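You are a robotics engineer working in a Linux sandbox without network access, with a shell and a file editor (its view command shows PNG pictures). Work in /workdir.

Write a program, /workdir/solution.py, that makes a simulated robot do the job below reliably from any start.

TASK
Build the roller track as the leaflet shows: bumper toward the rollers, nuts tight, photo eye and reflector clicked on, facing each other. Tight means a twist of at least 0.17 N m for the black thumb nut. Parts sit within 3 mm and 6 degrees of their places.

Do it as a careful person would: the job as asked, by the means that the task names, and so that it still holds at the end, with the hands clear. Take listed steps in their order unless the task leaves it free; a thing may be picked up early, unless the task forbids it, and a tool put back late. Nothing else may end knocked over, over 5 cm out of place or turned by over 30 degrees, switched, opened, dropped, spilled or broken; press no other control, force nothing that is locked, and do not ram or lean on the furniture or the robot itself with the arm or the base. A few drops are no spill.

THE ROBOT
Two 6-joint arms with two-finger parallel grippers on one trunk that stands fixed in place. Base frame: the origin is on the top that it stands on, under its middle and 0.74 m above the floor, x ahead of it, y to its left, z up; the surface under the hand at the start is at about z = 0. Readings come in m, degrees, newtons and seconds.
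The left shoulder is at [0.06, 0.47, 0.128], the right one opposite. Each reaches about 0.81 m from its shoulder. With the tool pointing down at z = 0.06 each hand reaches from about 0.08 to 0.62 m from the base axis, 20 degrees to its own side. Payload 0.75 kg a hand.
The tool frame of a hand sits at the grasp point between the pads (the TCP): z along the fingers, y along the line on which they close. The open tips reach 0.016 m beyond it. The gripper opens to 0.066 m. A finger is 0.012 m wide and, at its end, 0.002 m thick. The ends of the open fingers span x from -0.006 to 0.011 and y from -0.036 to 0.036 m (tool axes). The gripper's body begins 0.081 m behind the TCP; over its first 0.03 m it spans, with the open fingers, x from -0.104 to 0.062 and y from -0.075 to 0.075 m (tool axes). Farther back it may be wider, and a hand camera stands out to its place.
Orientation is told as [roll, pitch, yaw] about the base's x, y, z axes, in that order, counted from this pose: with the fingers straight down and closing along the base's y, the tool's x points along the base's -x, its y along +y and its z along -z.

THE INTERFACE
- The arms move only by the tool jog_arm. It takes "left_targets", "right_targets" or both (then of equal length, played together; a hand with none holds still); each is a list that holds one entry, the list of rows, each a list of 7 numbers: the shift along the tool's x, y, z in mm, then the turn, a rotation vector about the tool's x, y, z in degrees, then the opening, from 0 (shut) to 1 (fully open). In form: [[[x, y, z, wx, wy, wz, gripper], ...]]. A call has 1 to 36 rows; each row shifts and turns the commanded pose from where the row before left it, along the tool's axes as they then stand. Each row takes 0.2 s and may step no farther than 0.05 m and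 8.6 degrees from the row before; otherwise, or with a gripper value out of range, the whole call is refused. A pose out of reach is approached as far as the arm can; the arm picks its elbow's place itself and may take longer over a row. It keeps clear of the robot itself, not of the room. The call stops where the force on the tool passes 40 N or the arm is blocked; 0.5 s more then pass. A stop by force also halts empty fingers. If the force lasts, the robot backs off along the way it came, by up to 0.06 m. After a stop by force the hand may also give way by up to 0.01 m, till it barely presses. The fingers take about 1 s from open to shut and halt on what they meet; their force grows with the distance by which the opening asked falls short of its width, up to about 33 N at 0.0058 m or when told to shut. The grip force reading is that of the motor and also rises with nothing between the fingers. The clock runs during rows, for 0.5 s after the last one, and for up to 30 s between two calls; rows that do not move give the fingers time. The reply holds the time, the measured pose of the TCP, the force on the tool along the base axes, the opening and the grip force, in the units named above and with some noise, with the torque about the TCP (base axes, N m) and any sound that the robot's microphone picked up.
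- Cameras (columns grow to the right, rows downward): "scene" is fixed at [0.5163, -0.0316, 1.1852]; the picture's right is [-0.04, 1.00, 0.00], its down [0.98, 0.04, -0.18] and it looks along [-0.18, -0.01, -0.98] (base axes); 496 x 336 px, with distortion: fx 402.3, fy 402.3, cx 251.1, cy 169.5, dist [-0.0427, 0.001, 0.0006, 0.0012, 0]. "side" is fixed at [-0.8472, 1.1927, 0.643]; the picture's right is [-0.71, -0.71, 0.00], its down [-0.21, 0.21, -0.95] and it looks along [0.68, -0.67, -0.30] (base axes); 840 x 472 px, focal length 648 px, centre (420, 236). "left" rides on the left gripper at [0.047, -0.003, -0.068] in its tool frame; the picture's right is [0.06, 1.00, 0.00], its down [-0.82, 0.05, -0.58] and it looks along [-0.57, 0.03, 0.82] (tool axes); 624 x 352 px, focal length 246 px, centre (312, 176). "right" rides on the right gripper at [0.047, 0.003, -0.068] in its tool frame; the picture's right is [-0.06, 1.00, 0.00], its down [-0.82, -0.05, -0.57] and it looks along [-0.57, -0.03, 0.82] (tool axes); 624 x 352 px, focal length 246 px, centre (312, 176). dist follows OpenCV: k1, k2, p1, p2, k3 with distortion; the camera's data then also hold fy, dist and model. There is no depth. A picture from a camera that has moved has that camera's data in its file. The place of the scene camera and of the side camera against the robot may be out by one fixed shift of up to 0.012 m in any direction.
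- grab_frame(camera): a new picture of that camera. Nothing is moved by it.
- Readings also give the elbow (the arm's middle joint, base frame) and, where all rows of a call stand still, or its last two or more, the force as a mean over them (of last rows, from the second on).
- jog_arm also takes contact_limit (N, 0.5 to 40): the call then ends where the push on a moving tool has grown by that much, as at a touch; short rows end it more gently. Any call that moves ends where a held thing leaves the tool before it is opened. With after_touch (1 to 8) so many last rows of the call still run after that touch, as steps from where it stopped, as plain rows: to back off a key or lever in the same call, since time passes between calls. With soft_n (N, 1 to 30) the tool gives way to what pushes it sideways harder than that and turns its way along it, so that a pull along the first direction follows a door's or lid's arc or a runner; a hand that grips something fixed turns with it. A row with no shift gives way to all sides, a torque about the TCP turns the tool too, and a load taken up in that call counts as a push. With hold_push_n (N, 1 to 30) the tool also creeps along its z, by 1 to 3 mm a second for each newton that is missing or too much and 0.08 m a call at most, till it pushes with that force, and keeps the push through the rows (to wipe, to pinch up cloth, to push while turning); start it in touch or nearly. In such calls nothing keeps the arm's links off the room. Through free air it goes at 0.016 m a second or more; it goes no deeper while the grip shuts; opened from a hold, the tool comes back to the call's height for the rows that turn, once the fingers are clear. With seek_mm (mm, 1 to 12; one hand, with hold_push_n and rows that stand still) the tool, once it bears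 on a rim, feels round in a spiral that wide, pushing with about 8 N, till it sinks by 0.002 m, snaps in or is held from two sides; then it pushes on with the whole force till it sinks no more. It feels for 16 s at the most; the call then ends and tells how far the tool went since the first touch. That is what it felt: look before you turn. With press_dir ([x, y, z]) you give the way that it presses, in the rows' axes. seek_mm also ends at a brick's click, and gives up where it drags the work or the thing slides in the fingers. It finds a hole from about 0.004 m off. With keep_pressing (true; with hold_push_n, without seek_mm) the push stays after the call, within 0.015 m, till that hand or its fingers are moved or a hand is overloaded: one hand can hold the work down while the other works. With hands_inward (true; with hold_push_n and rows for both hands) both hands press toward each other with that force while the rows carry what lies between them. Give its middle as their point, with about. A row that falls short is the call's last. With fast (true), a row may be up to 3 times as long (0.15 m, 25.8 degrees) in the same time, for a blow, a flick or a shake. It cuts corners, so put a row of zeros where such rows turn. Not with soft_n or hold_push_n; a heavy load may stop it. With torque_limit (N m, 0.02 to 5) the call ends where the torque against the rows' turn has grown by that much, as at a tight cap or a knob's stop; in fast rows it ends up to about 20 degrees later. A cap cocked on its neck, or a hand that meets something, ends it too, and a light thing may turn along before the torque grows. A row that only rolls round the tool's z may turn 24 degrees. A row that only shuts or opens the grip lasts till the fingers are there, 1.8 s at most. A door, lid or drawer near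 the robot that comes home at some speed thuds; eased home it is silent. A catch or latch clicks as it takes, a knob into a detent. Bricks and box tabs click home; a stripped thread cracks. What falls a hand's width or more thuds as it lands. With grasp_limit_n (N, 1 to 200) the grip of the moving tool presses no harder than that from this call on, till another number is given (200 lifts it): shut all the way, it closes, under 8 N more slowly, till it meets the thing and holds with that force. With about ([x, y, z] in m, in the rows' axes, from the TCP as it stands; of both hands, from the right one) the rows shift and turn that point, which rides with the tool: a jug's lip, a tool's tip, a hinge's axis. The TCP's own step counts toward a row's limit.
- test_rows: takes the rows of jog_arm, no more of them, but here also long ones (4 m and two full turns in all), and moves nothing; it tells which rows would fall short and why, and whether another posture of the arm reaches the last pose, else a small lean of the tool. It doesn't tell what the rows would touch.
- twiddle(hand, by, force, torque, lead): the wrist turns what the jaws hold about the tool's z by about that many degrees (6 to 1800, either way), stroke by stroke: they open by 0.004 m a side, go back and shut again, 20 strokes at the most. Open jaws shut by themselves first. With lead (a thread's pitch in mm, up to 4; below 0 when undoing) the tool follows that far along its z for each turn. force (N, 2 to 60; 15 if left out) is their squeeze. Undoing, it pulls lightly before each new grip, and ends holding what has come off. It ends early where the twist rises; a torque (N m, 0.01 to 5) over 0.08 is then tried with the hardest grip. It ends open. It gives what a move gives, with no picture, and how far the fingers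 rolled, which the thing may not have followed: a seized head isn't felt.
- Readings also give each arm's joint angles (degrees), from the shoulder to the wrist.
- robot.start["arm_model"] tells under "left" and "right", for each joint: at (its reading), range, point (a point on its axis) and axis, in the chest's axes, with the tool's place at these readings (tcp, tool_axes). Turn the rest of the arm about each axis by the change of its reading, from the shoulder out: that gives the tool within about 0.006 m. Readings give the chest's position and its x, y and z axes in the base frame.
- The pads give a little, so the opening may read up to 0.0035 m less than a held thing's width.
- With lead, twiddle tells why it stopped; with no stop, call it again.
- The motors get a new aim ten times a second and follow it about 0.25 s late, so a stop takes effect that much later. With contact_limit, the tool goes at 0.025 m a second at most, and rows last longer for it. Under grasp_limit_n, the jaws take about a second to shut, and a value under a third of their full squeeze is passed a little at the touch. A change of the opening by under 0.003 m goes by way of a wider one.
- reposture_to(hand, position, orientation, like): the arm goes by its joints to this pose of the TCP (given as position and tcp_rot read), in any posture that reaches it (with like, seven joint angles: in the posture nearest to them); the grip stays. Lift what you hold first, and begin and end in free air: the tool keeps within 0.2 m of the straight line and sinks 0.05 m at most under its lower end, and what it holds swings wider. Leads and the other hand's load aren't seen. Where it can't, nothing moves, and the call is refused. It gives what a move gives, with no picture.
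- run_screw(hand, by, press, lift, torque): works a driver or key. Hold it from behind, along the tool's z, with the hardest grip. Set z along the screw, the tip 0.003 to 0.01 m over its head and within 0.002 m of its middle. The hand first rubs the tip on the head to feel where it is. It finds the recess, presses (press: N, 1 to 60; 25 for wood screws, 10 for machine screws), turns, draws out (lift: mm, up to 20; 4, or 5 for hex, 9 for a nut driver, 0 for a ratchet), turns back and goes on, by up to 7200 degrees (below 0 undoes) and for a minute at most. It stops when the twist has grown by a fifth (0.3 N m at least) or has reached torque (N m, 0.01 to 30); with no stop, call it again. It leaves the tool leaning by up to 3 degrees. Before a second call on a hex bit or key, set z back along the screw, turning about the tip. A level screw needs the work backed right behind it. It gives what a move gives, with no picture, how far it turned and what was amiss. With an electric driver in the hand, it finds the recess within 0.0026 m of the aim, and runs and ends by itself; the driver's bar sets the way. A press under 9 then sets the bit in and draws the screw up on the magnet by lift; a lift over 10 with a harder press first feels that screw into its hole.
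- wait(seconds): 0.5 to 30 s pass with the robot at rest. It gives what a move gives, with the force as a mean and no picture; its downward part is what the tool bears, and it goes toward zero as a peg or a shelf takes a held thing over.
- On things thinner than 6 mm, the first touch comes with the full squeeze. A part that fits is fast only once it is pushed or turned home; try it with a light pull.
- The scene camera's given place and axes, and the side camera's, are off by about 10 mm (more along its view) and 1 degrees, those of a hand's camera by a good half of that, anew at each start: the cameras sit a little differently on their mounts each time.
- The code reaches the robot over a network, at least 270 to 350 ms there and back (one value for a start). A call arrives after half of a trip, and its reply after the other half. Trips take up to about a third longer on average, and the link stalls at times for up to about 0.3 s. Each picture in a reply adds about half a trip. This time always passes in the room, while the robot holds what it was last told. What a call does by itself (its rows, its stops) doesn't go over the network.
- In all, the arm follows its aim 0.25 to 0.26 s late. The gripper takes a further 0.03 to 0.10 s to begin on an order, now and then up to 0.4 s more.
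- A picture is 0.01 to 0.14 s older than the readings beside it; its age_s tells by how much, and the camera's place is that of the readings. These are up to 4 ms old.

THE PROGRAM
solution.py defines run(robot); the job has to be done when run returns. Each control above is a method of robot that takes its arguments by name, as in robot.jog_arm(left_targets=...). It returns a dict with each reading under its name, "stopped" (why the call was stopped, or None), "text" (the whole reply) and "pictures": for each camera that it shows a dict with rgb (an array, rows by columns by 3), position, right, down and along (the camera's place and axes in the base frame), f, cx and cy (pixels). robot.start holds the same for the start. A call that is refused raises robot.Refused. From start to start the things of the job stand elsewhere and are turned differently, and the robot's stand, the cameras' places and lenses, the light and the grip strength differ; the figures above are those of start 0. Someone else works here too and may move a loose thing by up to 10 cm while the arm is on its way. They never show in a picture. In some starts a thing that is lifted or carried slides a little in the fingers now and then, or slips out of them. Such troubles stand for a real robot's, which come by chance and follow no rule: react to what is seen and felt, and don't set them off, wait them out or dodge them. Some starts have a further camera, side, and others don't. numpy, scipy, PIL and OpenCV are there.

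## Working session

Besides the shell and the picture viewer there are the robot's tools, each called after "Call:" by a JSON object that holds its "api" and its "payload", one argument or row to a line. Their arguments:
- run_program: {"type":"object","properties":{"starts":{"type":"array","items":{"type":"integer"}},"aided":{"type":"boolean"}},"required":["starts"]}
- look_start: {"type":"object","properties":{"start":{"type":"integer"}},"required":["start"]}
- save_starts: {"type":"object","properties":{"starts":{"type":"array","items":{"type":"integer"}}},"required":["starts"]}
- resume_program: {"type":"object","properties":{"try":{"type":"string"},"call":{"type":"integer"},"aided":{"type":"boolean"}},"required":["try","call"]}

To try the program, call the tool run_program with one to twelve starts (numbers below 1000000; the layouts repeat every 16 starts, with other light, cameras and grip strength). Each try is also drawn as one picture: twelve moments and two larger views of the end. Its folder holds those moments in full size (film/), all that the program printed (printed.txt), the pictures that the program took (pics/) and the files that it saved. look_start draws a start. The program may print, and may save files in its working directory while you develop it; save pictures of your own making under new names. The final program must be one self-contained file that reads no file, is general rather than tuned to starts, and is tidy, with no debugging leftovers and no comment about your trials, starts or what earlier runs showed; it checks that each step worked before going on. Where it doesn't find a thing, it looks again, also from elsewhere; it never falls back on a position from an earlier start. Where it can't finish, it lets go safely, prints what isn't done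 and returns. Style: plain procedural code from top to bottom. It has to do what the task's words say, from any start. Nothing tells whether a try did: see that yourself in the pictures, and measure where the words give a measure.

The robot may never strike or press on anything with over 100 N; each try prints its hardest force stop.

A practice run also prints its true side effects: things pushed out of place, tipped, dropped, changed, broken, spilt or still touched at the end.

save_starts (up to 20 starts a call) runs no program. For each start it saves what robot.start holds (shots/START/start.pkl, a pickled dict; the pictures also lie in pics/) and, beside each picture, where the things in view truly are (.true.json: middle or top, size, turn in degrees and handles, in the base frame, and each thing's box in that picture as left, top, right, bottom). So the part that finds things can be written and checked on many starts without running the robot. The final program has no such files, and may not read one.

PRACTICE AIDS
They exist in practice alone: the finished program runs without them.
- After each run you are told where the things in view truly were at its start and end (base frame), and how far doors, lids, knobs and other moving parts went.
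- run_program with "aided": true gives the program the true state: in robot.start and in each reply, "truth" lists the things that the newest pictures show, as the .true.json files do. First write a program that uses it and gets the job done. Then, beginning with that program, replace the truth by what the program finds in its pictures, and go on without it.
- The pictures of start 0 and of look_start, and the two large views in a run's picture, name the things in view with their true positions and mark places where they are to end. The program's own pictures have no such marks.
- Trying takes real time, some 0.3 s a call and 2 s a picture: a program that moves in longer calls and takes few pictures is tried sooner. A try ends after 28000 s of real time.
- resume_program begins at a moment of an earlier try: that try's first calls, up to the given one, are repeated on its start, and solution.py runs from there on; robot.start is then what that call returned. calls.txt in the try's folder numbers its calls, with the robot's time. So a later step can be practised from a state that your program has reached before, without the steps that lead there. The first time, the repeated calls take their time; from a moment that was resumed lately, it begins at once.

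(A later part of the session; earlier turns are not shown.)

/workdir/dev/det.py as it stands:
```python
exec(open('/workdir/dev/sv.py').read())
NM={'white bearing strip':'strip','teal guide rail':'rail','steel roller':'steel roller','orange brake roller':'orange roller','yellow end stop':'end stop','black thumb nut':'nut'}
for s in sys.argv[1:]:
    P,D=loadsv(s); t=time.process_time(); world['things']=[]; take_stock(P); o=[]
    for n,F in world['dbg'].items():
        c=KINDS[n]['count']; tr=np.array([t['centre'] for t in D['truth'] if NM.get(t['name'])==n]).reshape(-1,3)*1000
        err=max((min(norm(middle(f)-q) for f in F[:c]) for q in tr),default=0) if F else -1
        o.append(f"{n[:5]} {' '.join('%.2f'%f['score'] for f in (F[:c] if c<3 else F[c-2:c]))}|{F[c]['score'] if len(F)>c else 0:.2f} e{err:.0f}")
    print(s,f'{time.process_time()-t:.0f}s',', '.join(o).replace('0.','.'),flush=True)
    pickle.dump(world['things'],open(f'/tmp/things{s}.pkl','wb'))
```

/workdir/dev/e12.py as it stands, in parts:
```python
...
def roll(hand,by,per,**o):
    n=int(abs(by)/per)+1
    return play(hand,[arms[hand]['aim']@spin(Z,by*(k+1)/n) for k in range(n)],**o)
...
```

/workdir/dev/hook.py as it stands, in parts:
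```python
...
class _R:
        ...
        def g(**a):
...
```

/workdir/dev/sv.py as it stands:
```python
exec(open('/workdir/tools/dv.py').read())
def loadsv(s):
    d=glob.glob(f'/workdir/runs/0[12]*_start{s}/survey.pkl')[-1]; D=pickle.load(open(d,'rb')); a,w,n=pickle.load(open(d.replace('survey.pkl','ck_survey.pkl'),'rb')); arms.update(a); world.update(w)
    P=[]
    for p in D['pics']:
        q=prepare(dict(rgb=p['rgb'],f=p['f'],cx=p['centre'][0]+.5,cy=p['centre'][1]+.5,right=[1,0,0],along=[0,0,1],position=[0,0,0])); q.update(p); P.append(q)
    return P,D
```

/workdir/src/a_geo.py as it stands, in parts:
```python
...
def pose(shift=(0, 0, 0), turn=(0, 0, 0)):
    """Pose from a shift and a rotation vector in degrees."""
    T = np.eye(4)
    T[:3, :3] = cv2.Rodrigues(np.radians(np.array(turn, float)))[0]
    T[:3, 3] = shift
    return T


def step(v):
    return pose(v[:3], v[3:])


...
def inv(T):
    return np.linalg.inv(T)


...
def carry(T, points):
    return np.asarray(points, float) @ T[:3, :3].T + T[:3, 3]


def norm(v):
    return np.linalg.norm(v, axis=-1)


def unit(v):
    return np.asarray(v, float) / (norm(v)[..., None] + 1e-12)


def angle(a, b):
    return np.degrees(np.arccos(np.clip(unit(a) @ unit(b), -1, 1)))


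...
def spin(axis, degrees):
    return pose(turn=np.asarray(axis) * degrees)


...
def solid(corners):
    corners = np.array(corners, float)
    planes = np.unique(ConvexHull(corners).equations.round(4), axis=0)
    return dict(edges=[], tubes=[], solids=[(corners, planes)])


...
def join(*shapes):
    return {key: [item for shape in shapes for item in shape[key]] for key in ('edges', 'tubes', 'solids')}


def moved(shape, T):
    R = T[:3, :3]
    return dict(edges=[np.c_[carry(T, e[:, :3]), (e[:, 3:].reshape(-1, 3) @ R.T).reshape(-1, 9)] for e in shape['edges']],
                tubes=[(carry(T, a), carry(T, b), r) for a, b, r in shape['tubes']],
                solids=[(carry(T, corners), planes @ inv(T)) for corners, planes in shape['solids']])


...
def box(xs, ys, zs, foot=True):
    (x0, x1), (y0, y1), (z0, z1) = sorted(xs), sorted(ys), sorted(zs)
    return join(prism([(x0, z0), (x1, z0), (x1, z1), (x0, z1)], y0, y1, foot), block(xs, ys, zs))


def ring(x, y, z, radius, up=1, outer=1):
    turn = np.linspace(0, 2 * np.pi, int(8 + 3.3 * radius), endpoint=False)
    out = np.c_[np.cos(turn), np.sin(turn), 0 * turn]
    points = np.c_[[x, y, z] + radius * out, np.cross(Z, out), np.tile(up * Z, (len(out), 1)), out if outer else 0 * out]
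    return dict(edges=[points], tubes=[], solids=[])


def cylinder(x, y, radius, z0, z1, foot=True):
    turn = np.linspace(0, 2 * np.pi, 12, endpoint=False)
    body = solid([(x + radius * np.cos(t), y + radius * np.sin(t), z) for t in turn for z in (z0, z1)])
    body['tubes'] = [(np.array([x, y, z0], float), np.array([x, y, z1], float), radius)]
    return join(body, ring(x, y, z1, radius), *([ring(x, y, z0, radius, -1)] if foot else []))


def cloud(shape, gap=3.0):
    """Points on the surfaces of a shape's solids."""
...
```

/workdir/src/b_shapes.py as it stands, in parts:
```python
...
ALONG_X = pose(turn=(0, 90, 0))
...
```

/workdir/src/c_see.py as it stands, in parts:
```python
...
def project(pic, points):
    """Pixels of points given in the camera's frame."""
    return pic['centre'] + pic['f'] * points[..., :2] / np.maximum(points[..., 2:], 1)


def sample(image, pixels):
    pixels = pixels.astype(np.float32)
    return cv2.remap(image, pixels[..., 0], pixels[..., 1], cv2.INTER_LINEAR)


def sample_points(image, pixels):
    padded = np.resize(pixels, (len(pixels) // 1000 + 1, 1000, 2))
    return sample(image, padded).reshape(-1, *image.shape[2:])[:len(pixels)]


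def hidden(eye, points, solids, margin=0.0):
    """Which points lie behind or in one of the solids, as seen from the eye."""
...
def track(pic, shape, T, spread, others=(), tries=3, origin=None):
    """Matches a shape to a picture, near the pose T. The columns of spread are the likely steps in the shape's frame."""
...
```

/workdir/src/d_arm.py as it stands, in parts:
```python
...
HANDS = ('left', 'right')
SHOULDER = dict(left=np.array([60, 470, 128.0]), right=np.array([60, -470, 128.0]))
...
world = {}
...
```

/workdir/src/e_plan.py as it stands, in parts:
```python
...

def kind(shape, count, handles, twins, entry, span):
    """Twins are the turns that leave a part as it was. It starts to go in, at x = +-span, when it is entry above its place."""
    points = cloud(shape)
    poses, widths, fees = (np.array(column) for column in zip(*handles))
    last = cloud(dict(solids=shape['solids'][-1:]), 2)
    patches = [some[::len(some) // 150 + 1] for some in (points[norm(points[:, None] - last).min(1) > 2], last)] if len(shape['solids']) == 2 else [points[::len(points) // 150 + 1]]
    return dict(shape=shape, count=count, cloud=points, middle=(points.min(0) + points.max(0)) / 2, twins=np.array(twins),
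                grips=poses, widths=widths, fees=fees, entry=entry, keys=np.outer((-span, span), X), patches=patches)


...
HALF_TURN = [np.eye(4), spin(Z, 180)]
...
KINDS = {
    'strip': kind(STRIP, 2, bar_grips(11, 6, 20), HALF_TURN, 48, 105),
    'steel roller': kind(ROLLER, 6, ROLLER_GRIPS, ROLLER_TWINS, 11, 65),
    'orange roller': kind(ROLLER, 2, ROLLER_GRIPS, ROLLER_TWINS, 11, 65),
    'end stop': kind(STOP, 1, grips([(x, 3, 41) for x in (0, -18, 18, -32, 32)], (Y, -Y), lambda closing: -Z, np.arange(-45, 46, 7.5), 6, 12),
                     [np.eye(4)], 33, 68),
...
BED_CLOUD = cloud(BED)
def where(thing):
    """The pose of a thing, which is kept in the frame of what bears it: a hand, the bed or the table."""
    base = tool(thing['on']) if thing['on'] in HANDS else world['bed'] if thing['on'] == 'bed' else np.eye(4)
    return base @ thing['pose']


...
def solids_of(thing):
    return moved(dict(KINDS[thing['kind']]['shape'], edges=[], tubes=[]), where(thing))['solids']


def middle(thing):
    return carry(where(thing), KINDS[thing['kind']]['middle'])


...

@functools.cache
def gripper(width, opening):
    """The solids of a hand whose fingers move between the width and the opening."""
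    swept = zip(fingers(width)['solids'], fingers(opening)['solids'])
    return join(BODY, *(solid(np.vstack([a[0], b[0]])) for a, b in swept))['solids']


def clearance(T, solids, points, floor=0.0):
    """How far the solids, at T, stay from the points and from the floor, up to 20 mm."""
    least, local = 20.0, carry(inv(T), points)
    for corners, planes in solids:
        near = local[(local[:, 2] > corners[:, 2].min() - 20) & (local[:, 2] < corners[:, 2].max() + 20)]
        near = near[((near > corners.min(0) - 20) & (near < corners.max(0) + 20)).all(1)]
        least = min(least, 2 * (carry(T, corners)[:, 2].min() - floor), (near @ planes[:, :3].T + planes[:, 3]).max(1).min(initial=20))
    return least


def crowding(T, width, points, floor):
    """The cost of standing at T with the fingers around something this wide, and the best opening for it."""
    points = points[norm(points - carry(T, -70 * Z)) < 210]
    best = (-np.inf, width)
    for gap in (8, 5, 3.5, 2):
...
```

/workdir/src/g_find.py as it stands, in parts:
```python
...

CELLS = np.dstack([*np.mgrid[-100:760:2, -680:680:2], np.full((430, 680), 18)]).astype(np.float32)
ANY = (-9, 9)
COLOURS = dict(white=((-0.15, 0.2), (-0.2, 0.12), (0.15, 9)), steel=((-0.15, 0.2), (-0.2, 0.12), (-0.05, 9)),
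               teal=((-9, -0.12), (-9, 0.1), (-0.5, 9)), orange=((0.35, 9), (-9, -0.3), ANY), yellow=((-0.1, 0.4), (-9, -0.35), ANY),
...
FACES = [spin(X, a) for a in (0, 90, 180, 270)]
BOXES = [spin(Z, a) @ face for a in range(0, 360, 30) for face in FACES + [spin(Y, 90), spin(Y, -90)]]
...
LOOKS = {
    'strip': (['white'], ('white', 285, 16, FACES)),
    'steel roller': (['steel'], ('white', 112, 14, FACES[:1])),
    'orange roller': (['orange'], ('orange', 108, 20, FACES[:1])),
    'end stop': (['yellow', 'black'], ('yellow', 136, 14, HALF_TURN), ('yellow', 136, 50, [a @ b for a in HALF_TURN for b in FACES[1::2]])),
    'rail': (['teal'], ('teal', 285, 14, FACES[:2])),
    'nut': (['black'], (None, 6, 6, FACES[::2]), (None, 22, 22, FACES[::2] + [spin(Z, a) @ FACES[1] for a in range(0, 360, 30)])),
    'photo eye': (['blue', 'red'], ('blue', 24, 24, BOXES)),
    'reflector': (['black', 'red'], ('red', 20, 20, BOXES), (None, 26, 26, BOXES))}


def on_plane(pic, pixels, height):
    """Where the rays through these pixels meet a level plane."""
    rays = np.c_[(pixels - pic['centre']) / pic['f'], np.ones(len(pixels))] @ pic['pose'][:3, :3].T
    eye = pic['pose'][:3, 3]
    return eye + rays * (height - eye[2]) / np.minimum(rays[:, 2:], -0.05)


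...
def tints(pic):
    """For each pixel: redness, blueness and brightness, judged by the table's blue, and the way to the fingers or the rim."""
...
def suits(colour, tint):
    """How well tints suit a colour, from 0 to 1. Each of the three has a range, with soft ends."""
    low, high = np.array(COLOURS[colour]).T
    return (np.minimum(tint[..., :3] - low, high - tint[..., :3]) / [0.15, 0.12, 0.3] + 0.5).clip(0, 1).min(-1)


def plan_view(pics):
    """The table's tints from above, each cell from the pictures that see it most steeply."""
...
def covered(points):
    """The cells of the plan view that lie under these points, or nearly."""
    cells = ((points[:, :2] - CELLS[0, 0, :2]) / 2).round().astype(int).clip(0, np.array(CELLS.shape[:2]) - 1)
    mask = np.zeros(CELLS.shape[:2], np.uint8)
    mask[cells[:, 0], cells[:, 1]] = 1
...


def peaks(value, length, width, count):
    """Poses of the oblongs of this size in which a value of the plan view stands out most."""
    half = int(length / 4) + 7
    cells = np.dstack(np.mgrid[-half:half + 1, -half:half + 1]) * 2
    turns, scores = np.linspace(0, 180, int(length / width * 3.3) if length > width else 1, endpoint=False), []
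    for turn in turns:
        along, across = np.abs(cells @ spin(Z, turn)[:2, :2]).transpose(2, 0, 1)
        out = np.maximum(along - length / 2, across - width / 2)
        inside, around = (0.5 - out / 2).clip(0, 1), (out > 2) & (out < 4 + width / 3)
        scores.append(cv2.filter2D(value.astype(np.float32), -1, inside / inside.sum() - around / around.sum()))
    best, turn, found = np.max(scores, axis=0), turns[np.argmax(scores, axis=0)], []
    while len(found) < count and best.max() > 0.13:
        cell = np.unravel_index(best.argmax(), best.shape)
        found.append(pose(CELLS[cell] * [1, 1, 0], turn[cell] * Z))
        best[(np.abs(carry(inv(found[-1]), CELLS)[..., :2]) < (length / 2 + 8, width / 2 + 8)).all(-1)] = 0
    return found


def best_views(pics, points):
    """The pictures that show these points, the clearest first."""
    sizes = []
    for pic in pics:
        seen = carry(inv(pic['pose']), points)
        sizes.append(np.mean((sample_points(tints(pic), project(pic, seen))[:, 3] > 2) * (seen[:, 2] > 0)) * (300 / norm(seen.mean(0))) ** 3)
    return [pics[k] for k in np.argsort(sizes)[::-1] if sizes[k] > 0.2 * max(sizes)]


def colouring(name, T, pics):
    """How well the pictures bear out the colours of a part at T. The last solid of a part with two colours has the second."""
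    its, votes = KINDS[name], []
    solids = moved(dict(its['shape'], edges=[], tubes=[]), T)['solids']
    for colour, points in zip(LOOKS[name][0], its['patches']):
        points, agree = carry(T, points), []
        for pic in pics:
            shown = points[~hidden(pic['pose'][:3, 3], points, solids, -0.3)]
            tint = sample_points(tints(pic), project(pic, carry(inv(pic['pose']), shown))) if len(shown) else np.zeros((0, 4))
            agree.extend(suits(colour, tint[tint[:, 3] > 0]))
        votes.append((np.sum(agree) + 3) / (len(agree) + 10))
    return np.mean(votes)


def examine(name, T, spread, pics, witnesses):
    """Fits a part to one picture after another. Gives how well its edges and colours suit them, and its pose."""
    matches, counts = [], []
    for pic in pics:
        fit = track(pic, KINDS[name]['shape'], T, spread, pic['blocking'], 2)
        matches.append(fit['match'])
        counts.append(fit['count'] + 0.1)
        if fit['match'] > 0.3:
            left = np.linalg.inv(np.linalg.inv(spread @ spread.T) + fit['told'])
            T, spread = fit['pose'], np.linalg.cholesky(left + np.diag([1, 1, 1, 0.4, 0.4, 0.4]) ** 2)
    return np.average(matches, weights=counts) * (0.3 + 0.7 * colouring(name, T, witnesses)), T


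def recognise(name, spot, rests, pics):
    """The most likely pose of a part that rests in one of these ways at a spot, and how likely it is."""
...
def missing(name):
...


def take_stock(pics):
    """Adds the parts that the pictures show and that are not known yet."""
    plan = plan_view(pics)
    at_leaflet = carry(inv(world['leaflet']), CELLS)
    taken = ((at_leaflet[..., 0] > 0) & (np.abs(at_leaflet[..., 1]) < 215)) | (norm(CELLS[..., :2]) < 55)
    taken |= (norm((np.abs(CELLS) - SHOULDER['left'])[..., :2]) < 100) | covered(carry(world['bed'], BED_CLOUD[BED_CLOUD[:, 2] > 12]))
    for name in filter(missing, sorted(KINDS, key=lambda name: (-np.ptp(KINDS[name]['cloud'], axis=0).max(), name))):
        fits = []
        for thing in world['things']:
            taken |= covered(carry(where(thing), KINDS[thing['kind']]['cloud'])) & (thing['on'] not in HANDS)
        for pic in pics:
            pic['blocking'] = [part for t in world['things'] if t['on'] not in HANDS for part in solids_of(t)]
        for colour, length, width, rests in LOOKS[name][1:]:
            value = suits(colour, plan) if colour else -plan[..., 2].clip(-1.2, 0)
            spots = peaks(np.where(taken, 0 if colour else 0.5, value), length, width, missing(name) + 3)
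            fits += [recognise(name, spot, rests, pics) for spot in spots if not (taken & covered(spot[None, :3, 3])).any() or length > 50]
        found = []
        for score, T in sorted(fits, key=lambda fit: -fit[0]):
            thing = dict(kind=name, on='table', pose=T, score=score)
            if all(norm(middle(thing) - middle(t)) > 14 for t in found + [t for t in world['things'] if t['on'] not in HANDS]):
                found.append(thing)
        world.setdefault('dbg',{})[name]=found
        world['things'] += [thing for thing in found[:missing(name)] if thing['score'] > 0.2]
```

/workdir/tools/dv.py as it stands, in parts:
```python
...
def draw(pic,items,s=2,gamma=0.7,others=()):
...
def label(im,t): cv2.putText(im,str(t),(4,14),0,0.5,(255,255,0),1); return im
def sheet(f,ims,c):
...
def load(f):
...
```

View /workdir/v/a.png

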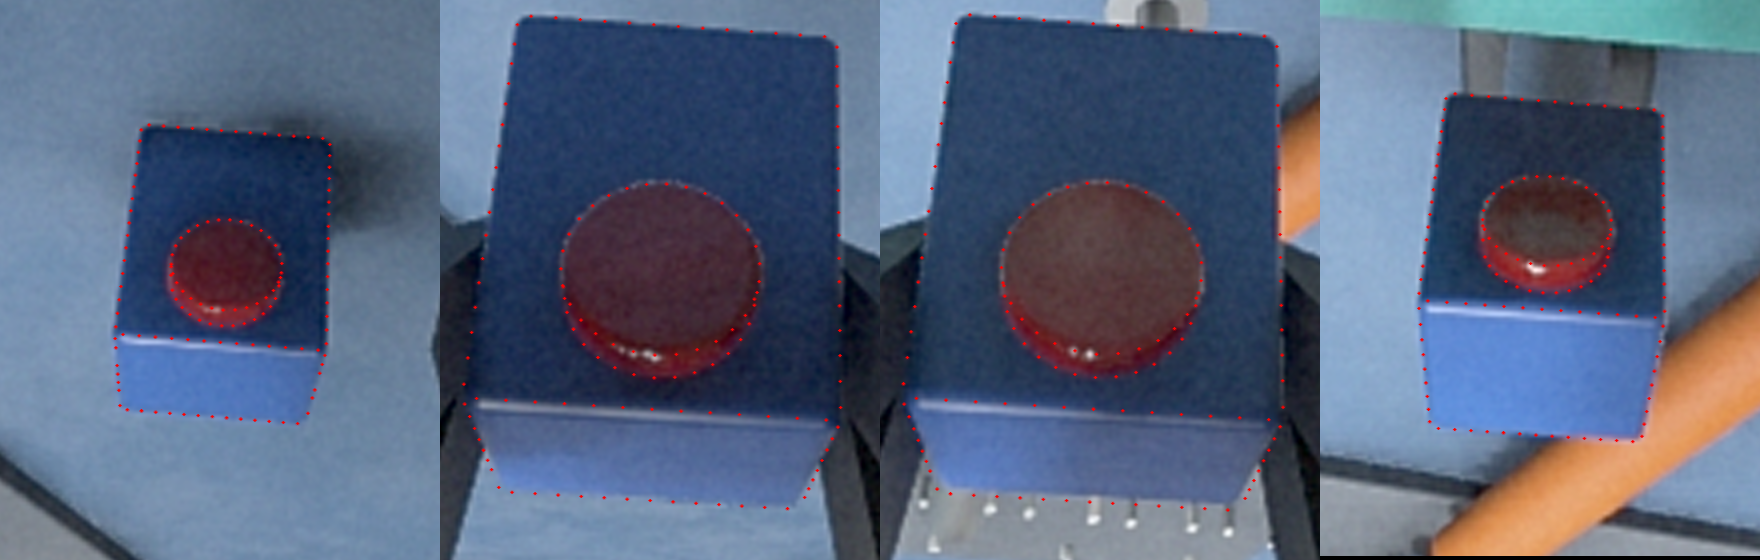

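```bash
cd /workdir; python - <<'E'
import re
s=open('src/b_shapes.py').read()
s=re.sub(r"NUT = .*\nEYE = .*\nREFLECTOR = .*\n","""NUT = join(cylinder(0, 0, 11.6, 4, 12.7), ring(0, 0, 12.7, 3.15, 1, 0), cylinder(0, 0, 8.7, 0, 4), ring(0, 0, 0, 3.15, -1, 0))
SOCKET = ring(0, 0, 0, 4.2, -1, 0)
EYE = join(box((-9.6, 9.6), (-12.7, 12.7), (0, 33.5)), SOCKET, moved(cylinder(0, 0, 6.7, 9.6, 13), pose((0, 0, 24.4)) @ ALONG_X))
REFLECTOR = join(box((-7.6, 7.6), (-14.6, 14.6), (0, 35.4)), SOCKET, box((7.6, 9.5), (-13.6, 13.6), (12.9, 35.2)))
""",s)
open('src/b_shapes.py','w').write(s)
s=open('src/e_plan.py').read()
s=s.replace("def kind(shape, count, handles, twins, entry, span):","def kind(shape, count, handles, twins, entry, span):")
s=re.sub(r"    last = cloud.*\n    patches = .*\n","",s).replace(", patches=patches)",")")
open('src/e_plan.py','w').write(s)
s=open('src/g_find.py').read()
a=s.index('def peaks('); b=s.index('def best_views')
s=s[:a]+'''def peaks(value, length, width, taken):
    """The oblongs of this size in which a value of the plan view stands out from all sides: by how much, and their poses."""
    half = int(length / 4) + 8
    cells = np.dstack(np.mgrid[-half:half + 1, -half:half + 1]) * 2
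    turns, zones = np.linspace(0, 180, int(length / width * 3.3) if length > width else 1, endpoint=False), []
    for turn in turns:
        along, across = (cells @ spin(Z, turn)[:2, :2]).transpose(2, 0, 1)
        outs = np.array([along - length / 2, -along - length / 2, across - width / 2, -across - width / 2])
        out = outs.max(0) - 6 * (length > 50) * (outs.argmax(0) < 2)
        areas = np.array([(0.5 - outs.max(0) / 2).clip(0, 1), *((out > 1.5) & (out < 4 + width / 4) & (outs.argmax(0) == k) for k in range(4))])
        zones.append(areas / areas.sum((1, 2), keepdims=True))
    scores = [cv2.filter2D(value, -1, zone[0] - np.tensordot([0.1, 0.1, 0.4, 0.4], zone[1:], 1)) for zone in zones]
    best, turn, found = np.max(scores, axis=0) * ~taken, np.argmax(scores, axis=0), []
    padded = np.pad(value, half, 'edge')
    while len(found) < 60 and best.max() > 0.08:
        i, j = np.unravel_index(best.argmax(), best.shape)
        means = (zones[turn[i, j]] * padded[i:i + 2 * half + 1, j:j + 2 * half + 1]).sum((1, 2))
        T = pose(CELLS[i, j] * [1, 1, 0], turns[turn[i, j]] * Z)
        found.append((means[0] - (means[1:].max() + np.sort(means[1:])[-2]) / 2, T))
        corners = carry(T, np.array([(-1, -1, 0), (-1, 1, 0), (1, 1, 0), (1, -1, 0)]) * (length / 2 + 8, width / 2 + 8, 0))
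        cv2.fillConvexPoly(best, ((corners - CELLS[0, 0])[:, 1::-1] / 2).round().astype(np.int32), 0)
    return sorted(found, key=lambda peak: -peak[0])


'''+s[b:]
a=s.index('def colouring('); b=s.index('def examine')
s=s[:a]+'''@functools.cache
def painted(name):
    """Points on a part for each of its colours. The second colour is that of its last solid."""
    solids = KINDS[name]['shape']['solids']
    clouds = [cloud(dict(solids=some), 2) for some in ([solids[:-1], solids[-1:]] if len(LOOKS[name][0]) > 1 else [solids])]
    return [points[np.random.default_rng(0).choice(len(points), 150)] for points in clouds]


def colouring(name, T, pics):
    """How well the pictures bear out the colours of a part at T."""
    solids, votes = moved(dict(KINDS[name]['shape'], edges=[], tubes=[]), T)['solids'], []
    for colour, points in zip(LOOKS[name][0], painted(name)):
        points, agree = carry(T, points), []
        for pic in pics:
            tint = sample_points(tints(pic), project(pic, carry(inv(pic['pose']), points)))
            agree.extend(suits(colour, tint[(tint[:, 3] > 0) & ~hidden(pic['pose'][:3, 3], points, solids, -0.3)]))
        votes.append((np.sum(agree) + 3) / (len(agree) + 10))
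    return np.mean(votes)


'''+s[b:]
a=s.index('def take_stock(')
s=s[:a]+'''def take_stock(pics):
    """Adds the parts that the pictures show and that are not known yet, the long ones first."""
    plan = plan_view(pics)
    at_leaflet = carry(inv(world['leaflet']), CELLS)
    taken = ((at_leaflet[..., 0] > 0) & (np.abs(at_leaflet[..., 1]) < 215)) | (norm(CELLS[..., :2]) < 55)
    taken |= (norm((np.abs(CELLS) - SHOULDER['left'])[..., :2]) < 100) | covered(carry(world['bed'], BED_CLOUD[BED_CLOUD[:, 2] > 12]))
    for name in filter(missing, LOOKS):
        lying, fits = [thing for thing in world['things'] if thing['on'] not in HANDS], []
        for thing in lying:
            taken |= covered(carry(where(thing), KINDS[thing['kind']]['cloud']))
        for pic in pics:
            pic['blocking'] = [part for thing in lying for part in solids_of(thing)]
        for colour, length, width, rests in LOOKS[name][1:]:
            value = suits(colour, plan) if colour else -plan[..., 2].clip(-1.2, 0)
            for contrast, spot in peaks(value.astype(np.float32), length, width, taken)[:missing(name) + 3]:
                if contrast > 0.05:
                    score, T = recognise(name, spot, rests, pics)
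                    fits.append(dict(kind=name, on='table', pose=T, score=score * min(1, contrast / 0.4 if length > 50 else 1),contrast=contrast))
        found = []
        for thing in sorted(fits, key=lambda fit: -fit['score']):
            if all(norm(middle(thing) - middle(t)) > 14 for t in found + lying):
                found.append(thing)
        world.setdefault('dbg',{})[name]=found
        world['things'] += [thing for thing in found[:missing(name)] if thing['score'] > 0.15]
'''
a=s.index("    'strip': (['white']"); b=s.index('def on_plane')
s=s[:a]+'''    'rail': (['teal'], ('teal', 285, 14, FACES[:2])),
    'strip': (['steel'], ('white', 285, 16, FACES)),
    'end stop': (['yellow', 'black'], ('yellow', 136, 14, HALF_TURN), ('yellow', 136, 50, [a @ b for a in HALF_TURN for b in FACES[1::2]])),
    'orange roller': (['orange'], ('orange', 108, 20, FACES[:1])),
    'steel roller': (['steel'], ('white', 112, 14, FACES[:1])),
    'photo eye': (['blue', 'red'], ('blue', 24, 24, BOXES)),
    'nut': (['black'], (None, 6, 6, FACES[::2]), (None, 22, 22, FACES[::2] + [spin(Z, a) @ FACES[1] for a in range(0, 360, 30)])),
    'reflector': (['black', 'red'], ('red', 20, 20, BOXES), (None, 26, 26, BOXES))}


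'''+s[b:]
s=s.replace("np.mgrid[-100:760:2, -680:680:2], np.full((430, 680), 18)","np.mgrid[-100:760:2, -650:650:2], np.full((430, 650), 18)")
open('src/g_find.py','w').write(s)
s=open('dev/det.py').read()
s=s.replace('''e{err:.0f}")''','''e{err:.0f}"+(f" t{angle(F[0]['pose'][:3,2],Z):.0f}" if c==1 and F else ''))''')
open('dev/det.py','w').write(s)
E
(python dev/det.py 28 29 31 32 &  python dev/det.py 36 37 39 41; wait)
```

```text
36 18s rail .82 .78|.08 e3, strip .48 .45|.08 e2, end s .39|.32 e2 t0, orang .42 .42|.07 e7, steel .26 .25|.21 e14, photo .48|.00 e0 t1, nut .67 .61|.17 e5, refle .43|.22 e0 t1
28 18s rail .78 .76|.04 e9, strip .41 .39|.10 e9, end s .52|.08 e9 t1, orang .37 .30|.05 e8, steel .17 .17|.14 e177, photo .38|.00 e0 t3, nut .51 .47|.18 e5, refle .40|.22 e0 t0
37 17s rail .80 .76|.12 e5, strip .46 .44|.16 e6, end s .59|.08 e7 t0, orang .42 .41|.05 e6, steel .21 .21|.20 e141, photo .54|.00 e0 t1, nut .48 .44|.32 e6, refle .47|.19 e0 t0
29 18s rail .83 .79|.09 e4, strip .44 .44|.08 e3, end s .55|.09 e4 t0, orang .43 .41|.05 e5, steel .24 .23|.19 e38, photo .48|.00 e0 t0, nut .65 .63|.27 e2, refle .47|.23 e0 t92
39 16s rail .78 .72|.12 e8, strip .53 .52|.09 e7, end s .57|.20 e7 t0, orang .42 .41|.06 e7, steel .24 .22|.17 e6, photo .53|.00 e0 t0, nut .66 .64|.23 e4, refle .39|.21 e0 t1
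31 18s rail .84 .75|.09 e4, strip .47 .43|.07 e4, end s .58|.10 e4 t0, orang .31 .31|.06 e8, steel .23 .22|.20 e167, photo .51|.00 e0 t2, nut .46 .19|.18 e198, refle .63|.19 e0 t3
41 16s rail .80 .77|.07 e1, strip .51 .44|.16 e2, end s .53|.09 e1 t0, orang .43 .34|.07 e2, steel .19 .18|.14 e139, photo .38|.00 e0 t2, nut .59 .47|.16 e2, refle .41|.15 e0 t1
32 16s rail .75 .71|.08 e4, strip .45 .45|.08 e5, end s .53|.09 e4 t1, orang .45 .40|.05 e6, steel .22 .21|.18 e133, photo .35|.00 e0 t1, nut .57 .51|.22 e4, refle .25|.20 e0 t90
```

```bash
cd /workdir; cat > /tmp/s.py <<'E'
exec(open('/workdir/dev/sv.py').read())
ims=[]
for s in (31,32):
    P,D=loadsv(s); world['things']=[t for t in pickle.load(open(f'/tmp/things{s}.pkl','rb')) if t['kind'] not in('steel roller','nut' if s==31 else 'reflector')]; take_stock(P)
    for n,F in world['dbg'].items():
        for f in F[:9]: print(s,n,middle(f).round(),round(f['score'],2),round(f['contrast'],2))
    for f in world['dbg']['steel roller'][:3]+world['dbg']['nut' if s==31 else 'reflector'][-1 if s==31 else 0:][:1]:
        for q in best_views(P,carry(f['pose'],KINDS[f['kind']]['cloud']))[:2]:
            u,v=project(q,carry(inv(q['pose']),middle(f))).astype(int); g=track(q,KINDS[f['kind']]['shape'],f['pose'],np.diag([1,1,1,.4,.4,.4])); ims.append(label(draw(q,[(KINDS[f['kind']]['shape'],g['pose'])],3,1)[max(0,3*v-170):3*v+170,max(0,3*u-230):3*u+230].copy(),round(g['match'],2)))
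sheet('v/a.png',ims,4)
E
python /tmp/s.py
```

```text
31 steel roller [661. 199.  14.] 0.32 0.46
31 steel roller [ 339. -295.    4.] 0.3 0.58
31 steel roller [ 146. -624.   15.] 0.26 0.51
31 steel roller [ 269. -472.    1.] 0.24 0.61
31 steel roller [ 494. -287.   11.] 0.23 0.64
31 steel roller [ 376. -293.   11.] 0.22 0.58
31 steel roller [ 189. -231.   14.] 0.2 0.52
31 steel roller [ 415. -292.   19.] 0.18 0.61
31 nut [ 437. -184.    7.] 0.59 0.48
31 nut [  48. -273.    7.] 0.46 0.23
31 nut [ 399. -476.    8.] 0.46 0.6
31 nut [175. -32.  15.] 0.19 0.23
31 nut [458. 218.  16.] 0.18 0.2
31 nut [346. -70.  13.] 0.15 0.22
31 nut [199. -65.   9.] 0.14 0.24
31 nut [  96. -608.   10.] 0.05 0.39
31 nut [ 382. -612.   10.] 0.03 0.43
32 steel roller [ 443. -523.    6.] 0.27 0.55
32 steel roller [ 139. -627.   15.] 0.25 0.45
32 steel roller [665. 180.  18.] 0.25 0.35
32 steel roller [ 369. -297.    7.] 0.22 0.51
32 steel roller [ 199. -199.   15.] 0.22 0.47
32 steel roller [ 556. -335.   13.] 0.21 0.42
32 steel roller [ 275. -304.    8.] 0.18 0.53
32 steel roller [ 570. -471.   14.] 0.17 0.43
32 steel roller [ 650. -648.   14.] 0.03 0.23
32 nut [ 437. -184.    7.] 0.59 0.48
32 nut [  48. -273.    7.] 0.46 0.23
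32 nut [ 399. -476.    8.] 0.46 0.6
32 nut [175. -32.  15.] 0.19 0.23
32 nut [458. 218.  16.] 0.18 0.2
32 nut [346. -70.  13.] 0.15 0.22
32 nut [199. -65.   9.] 0.14 0.24
32 nut [  96. -608.   10.] 0.05 0.39
32 nut [ 382. -612.   10.] 0.03 0.43
32 reflector [-49.  11.   9.] 0.25 0.29
32 reflector [379. -98.  12.] 0.2 0.23
32 reflector [461. 201.  23.] 0.2 0.26
```

View /workdir/v/a.png

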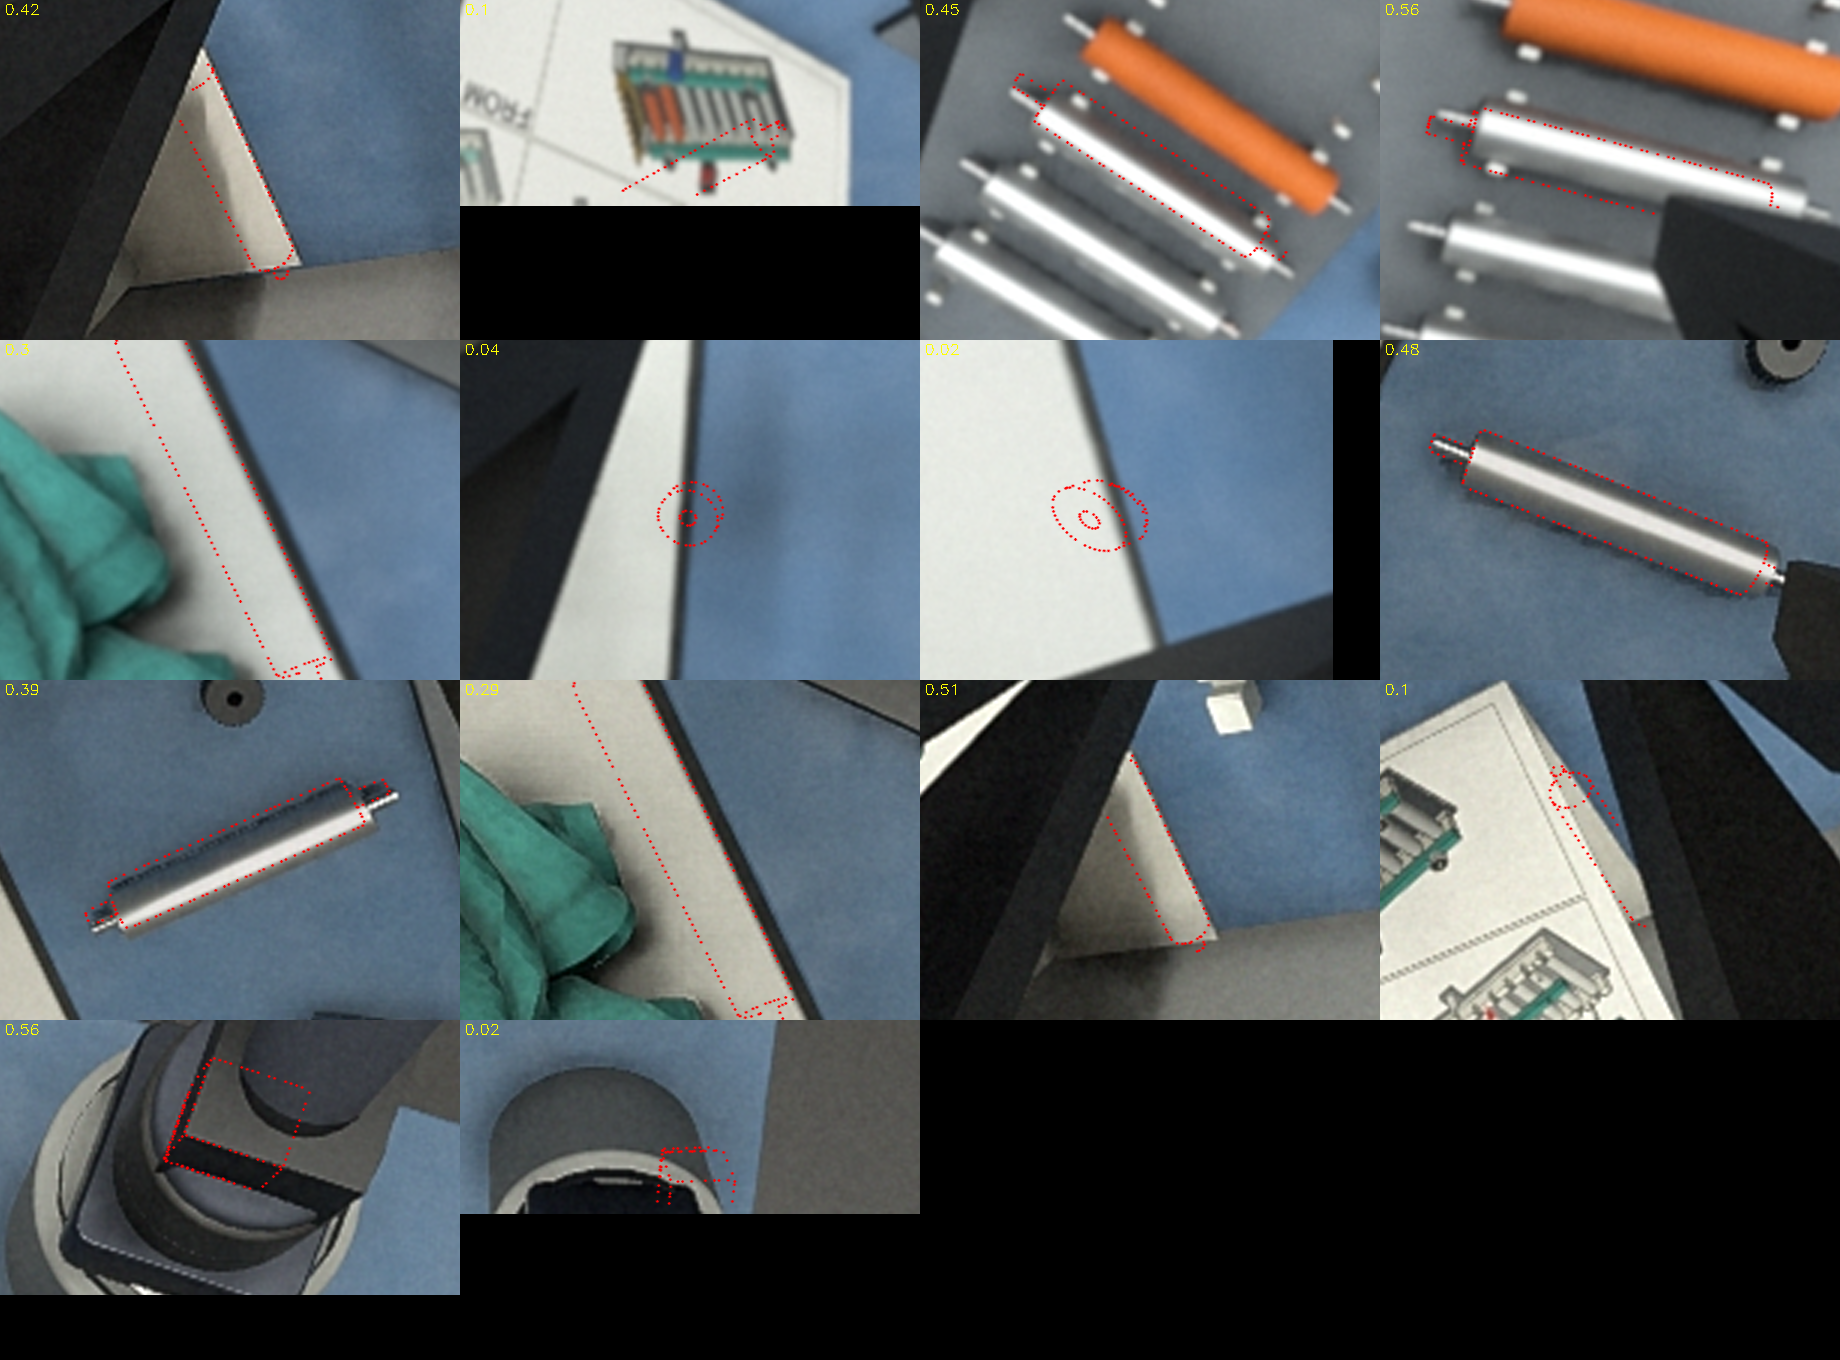

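```bash
cd /workdir; cat > /tmp/s.py <<'E'
exec(open('/workdir/dev/sv.py').read())
rows=[]
for s in (28,29,31,32,36,37,39,41):
    P,D=loadsv(s); b=[t for t in D['truth'] if 'bed' in t['name']][0]
    th=pickle.load(open(f'/tmp/things{s}.pkl','rb'))
    off=world['bed'][:3,3]-(pose(np.array(b['centre'])*1000,(0,0,b['yaw']))@pose((-13.5,0,-33)))[:3,3]
    for t in D['truth']:
        if t['name']=='steel roller' and t['tilt']<3 and t['centre'][2]<.012:
            T=pose(np.array(t['centre'])*1000+off,(0,0,t['yaw']+90))
            for p in best_views(P,carry(T,KINDS['steel roller']['cloud'])):
                e=carry(inv(T),p['pose'][:3,3]); v=unit(e*[0,1,1]); n=np.cross(v,X)
                pts=np.array([[x*X+a*n for a in np.arange(-25,25.1,.5)] for x in range(-20,21,4)])
                tt=sample(tints(p),project(p,carry(inv(p['pose'])@T,pts)))
                if tt[...,3].min()<3: continue
                m=tt.mean(0); g=m[:,1]<(np.median(np.r_[m[:8,1],m[-8:,1]])+m[:,1].min())/2; i=np.flatnonzero(g)
                c=(i[0]+i[-1])/2; w=(i[-1]-i[0]+1)/2
                if not 17<w<23: continue
                L=np.exp(m[:,2]); h=np.maximum(0,L-(L.max()+L[i].min())/2); hc=(h*np.arange(len(h))).sum()/h.sum()
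                rows.append((np.degrees(np.arctan2(e[1],e[2])),np.degrees(np.arctan2(e[0],norm(e[1:]))),(hc-c)/2,(h>0).sum()/2,L.max(),np.roll(L,int(50-c)),s))
rows.sort(key=lambda r:r[0]); print(len(rows))
for r in rows[::3]: print(np.array(r[:5]),r[6])
im=np.array([r[5] for r in rows]); cv2.imwrite('v/a.png',cv2.resize((im*120).clip(0,255).astype(np.uint8),None,fx=5,fy=6,interpolation=0))
E
python /tmp/s.py
```

```text
9
[-18.5   18.9    1.44   7.     1.6 ] 31
[-9.43 24.86 -1.55  6.    1.9 ] 32
[ 4.08 10.38 -0.07  5.5   1.84] 28
```

View /workdir/v/a.png

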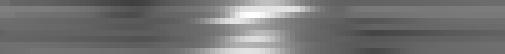

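```bash
cd /workdir; python - <<'E'
s=open('/tmp/s.py').read()
s=s.replace("g=m[:,1]<(np.median(np.r_[m[:8,1],m[-8:,1]])+m[:,1].min())/2","q=m[:,1]-m[:,0]; g=q<np.median(np.r_[q[:8],q[-8:]])-.13").replace("                c=(i[0]","                if not len(i): continue\n                c=(i[0]").replace("17<w<23","15<w<25").replace("np.roll(L,int(50-c))","np.roll(np.exp(np.c_[m[:,1]+m[:,2],m[:,2],m[:,0]+m[:,2]]),int(50-c),0)").replace("rows[::3]","rows[::4]").replace("L.max(),np.roll","w,np.roll")
open('/tmp/s.py','w').write(s)
E
python /tmp/s.py
```

```text
34
[-38.21  -4.7    0.41   7.    17.  ] 32
[-18.5  18.9   1.9   7.   20.5] 31
[-14.32  -4.19  -0.08   7.    16.5 ] 29
[-1.85  1.58 -1.47  7.   18.  ] 29
[  2.79 -41.31   1.58   7.    19.  ] 37
[ 6.19 38.66  1.68  6.5  17.5 ] 37
[11.78  3.99 -0.63  8.   19.5 ] 31
[ 23.72 -38.11  -1.43  12.    19.  ] 36
[29.3   8.86 -1.27  7.   17.5 ] 36
```

View /workdir/v/a.png

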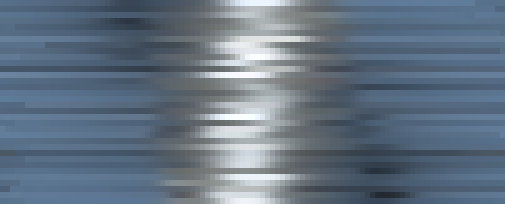

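```bash
cd /workdir; python - <<'E'
s=open('src/g_find.py').read()
s=s.replace('''def examine(name''','''def on_shine(pic, T, spread):
    """Draws a steel roller's pose onto the bright line that runs down its middle, and narrows the spread to suit."""
    across = unit(np.cross(carry(inv(T), pic['pose'][:3, 3]), X))
    xs, ways = np.mgrid[-46:47:4, -12:12.1:0.5]
    tint = sample(tints(pic), project(pic, carry(inv(pic['pose']) @ T, xs[..., None] * X + ways[..., None] * across)))
    shine = np.maximum(0, tint[..., 2] - tint[..., 2].max(1, keepdims=True) + 0.2) ** 2
    shown = (tint[..., 3].min(1) > 0) & (np.ptp(tint[..., 2], axis=1) > 0.3) & (shine[:, [0, -1]].max(1) == 0)
    if shown.sum() < 8:
        return T, spread
    halves = np.array_split(np.c_[xs[:, 0], (shine * ways).sum(1) / shine.sum(1)][shown], 2)
    xs, ways = np.array([np.median(half, axis=0) for half in halves]).T
    J = np.array([np.r_[across, np.radians(np.cross(x * X, across))] for x in xs])
    told = J.T @ np.linalg.inv([[1.7, 1.5], [1.5, 1.7]])
    doubt = np.linalg.inv(np.linalg.inv(spread @ spread.T) + told @ J)
    return T @ step(doubt @ told @ ways), np.linalg.cholesky(doubt)


def examine(name''')
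s=s.replace('''    for pic in pics:
        fit = track(pic, KINDS''','''    for pic in pics if name == 'steel roller' else ():
        T, spread = on_shine(pic, T, spread)
    for pic in pics:
        fit = track(pic, KINDS''')
s=s.replace("steel=((-0.15, 0.2), (-0.2, 0.12), (-0.05, 9))","steel=((-0.2, 0.2), (-0.2, 0.15), (-0.4, 9))")
s=s.replace('''    taken = ((at_leaflet[..., 0] > 0) & (np.abs(at_leaflet[..., 1]) < 215)) | (norm(CELLS[..., :2]) < 55)
''','''    blue = cv2.erode((suits('table', plan) > 0.5).astype(np.uint8), np.ones((7, 7)))
    taken = cv2.fillConvexPoly(np.ones_like(blue), cv2.convexHull(cv2.findNonZero(blue)), 0) > 0
    taken |= ((at_leaflet[..., 0] > 0) & (np.abs(at_leaflet[..., 1]) < 222)) | ((CELLS[..., 0] < 50) & (np.abs(CELLS[..., 1]) < 55))
''')
s=s.replace("COLOURS = dict(white","COLOURS = dict(table=((-0.4, -0.1), (0.11, 0.35), (-0.6, 0.5)), white")
s=s.replace("else -plan[..., 2].clip(-1.2, 0)","else -plan[..., 1:].sum(-1).clip(-1.2, 0.3)").replace("[:missing(name) + 3]","[:missing(name) + (3 if colour else 8)]")
open('src/g_find.py','w').write(s)
E
(python dev/det.py 28 29 31 32 &  python dev/det.py 36 37 39 41; wait)
```

```text
36 23s rail .82 .78|.08 e3, strip .60 .56|.09 e3, end s .39|.32 e2 t0, orang .42 .42|.07 e7, steel .36 .34|.07 e7, photo .48|.00 e0 t1, nut .67 .61|.25 e5, refle .43|.22 e0 t1
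28 24s rail .78 .76|.04 e9, strip .51 .47|.15 e10, end s .52|.08 e9 t1, orang .37 .30|.05 e8, steel .19 .18|.08 e12, photo .38|.00 e0 t3, nut .51 .47|.27 e5, refle .40|.24 e0 t0
37 24s rail .80 .76|.12 e5, strip .53 .53|.17 e6, end s .59|.08 e7 t0, orang .42 .41|.05 e6, steel .29 .27|.22 e6, photo .54|.00 e0 t1, nut .48 .44|.19 e6, refle .47|.24 e0 t0
29 25s rail .83 .79|.09 e4, strip .55 .54|.11 e3, end s .55|.09 e4 t0, orang .43 .41|.05 e5, steel .31 .28|.05 e3, photo .48|.00 e0 t0, nut .65 .63|.29 e2, refle .47|.23 e0 t92
39 24s rail .78 .72|.12 e8, strip .61 .60|.12 e7, end s .57|.20 e7 t0, orang .42 .41|.06 e7, steel .38 .35|.11 e6, photo .53|.00 e0 t0, nut .66 .64|.43 e4, refle .39|.29 e0 t1
31 25s rail .84 .75|.09 e4, strip .60 .55|.10 e4, end s .58|.10 e4 t0, orang .31 .31|.06 e8, steel .22 .21|.07 e7, photo .51|.00 e0 t2, nut .46 .45|.30 e3, refle .63|.24 e0 t3
41 24s rail .80 .77|.07 e1, strip .59 .55|.06 e2, end s .53|.09 e1 t0, orang .43 .34|.07 e2, steel .22 .21|.20 e47, photo .38|.00 e0 t2, nut .59 .47|.18 e2, refle .41|.22 e0 t1
32 23s rail .75 .71|.08 e4, strip .54 .53|.09 e5, end s .53|.09 e4 t1, orang .45 .40|.05 e6, steel .24 .20|.06 e10, photo .35|.00 e0 t1, nut .57 .51|.29 e4, refle .36|.26 e0 t3
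```

```bash
cd /workdir; cat > /tmp/s.py <<'E'
exec(open('/workdir/dev/sv.py').read())
ims=[]
for s,n in ((41,'steel roller'),(28,'steel roller'),(39,'nut'),(36,'end stop')):
    P,D=loadsv(s); world['things']=[t for t in pickle.load(open(f'/tmp/things{s}.pkl','rb')) if t['kind']!=n]; take_stock(P)
    F=world['dbg'][n]
    for f in F[:8]: print(s,n,middle(f).round(),round(f['score'],2),round(f['contrast'],2),round(colouring(n,f['pose'],best_views(P,carry(f['pose'],KINDS[n]['cloud']))[:4]),2))
    for f in F[4:7] if n[0]=='s' else F[4:5] if n=='nut' else F[:1]:
        for q in best_views(P,carry(f['pose'],KINDS[f['kind']]['cloud']))[:2]:
            u,v=project(q,carry(inv(q['pose']),middle(f))).astype(int); g=track(q,KINDS[f['kind']]['shape'],f['pose'],np.diag([1,1,1,.4,.4,.4])); ims.append(label(draw(q,[(KINDS[f['kind']]['shape'],g['pose'])],2.5,1)[max(0,int(2.5*v)-130):int(2.5*v)+130,max(0,int(2.5*u)-190):int(2.5*u)+190].copy(),round(g['match'],2)))
sheet('v/a.png',ims,4)
E
python /tmp/s.py
```

```text
41 steel roller [ 385. -477.    3.] 0.35 0.65 0.75
41 steel roller [  93. -184.    7.] 0.32 0.42 0.67
41 steel roller [ 362. -292.   15.] 0.29 0.49 0.81
41 steel roller [ 483. -293.   20.] 0.22 0.5 0.79
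41 steel roller [ 249. -462.    9.] 0.22 0.54 0.76
41 steel roller [541. 209.  12.] 0.21 0.26 0.92
41 steel roller [ 410. -296.   11.] 0.2 0.53 0.78
41 steel roller [541. 131.  21.] 0.16 0.22 0.96
28 steel roller [ 106. -233.   12.] 0.24 0.48 0.63
28 steel roller [ 175. -297.    7.] 0.23 0.51 0.65
28 steel roller [ 372. -301.   20.] 0.19 0.51 0.85
28 steel roller [ 334. -298.   19.] 0.19 0.51 0.78
28 steel roller [ 279. -517.    9.] 0.19 0.47 0.62
28 steel roller [ 639. -372.   15.] 0.18 0.51 0.58
28 steel roller [68. -8. 35.] 0.08 0.26 0.42
28 steel roller [164. 302.  14.] 0.04 0.22 0.46
39 nut [ 265. -324.   16.] 0.7 0.77 0.88
39 nut [ 512. -342.    8.] 0.69 0.63 0.75
39 nut [439. -42.   7.] 0.66 0.63 0.72
39 nut [  94. -104.    6.] 0.64 0.35 0.71
39 nut [176.  11.  12.] 0.43 0.25 0.89
39 nut [246. 369.  13.] 0.27 0.28 0.71
39 nut [217. 372.  14.] 0.27 0.25 0.46
39 nut [422. 358.  16.] 0.22 0.23 0.66
36 end stop [369. 155.  32.] 0.39 0.29 0.72
36 end stop [396. 148.  29.] 0.32 0.44 0.44
36 end stop [290. 154.  28.] 0.05 0.15 0.4
36 end stop [384. 148.  10.] 0.03 0.28 0.43
36 end stop [398. 176.  30.] 0.02 0.16 0.43
36 end stop [428.  92.  10.] 0.01 0.07 0.21
36 end stop [446. 160.  10.] 0.01 0.11 0.39
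36 end stop [406. 186.  10.] 0.01 0.08 0.24
```

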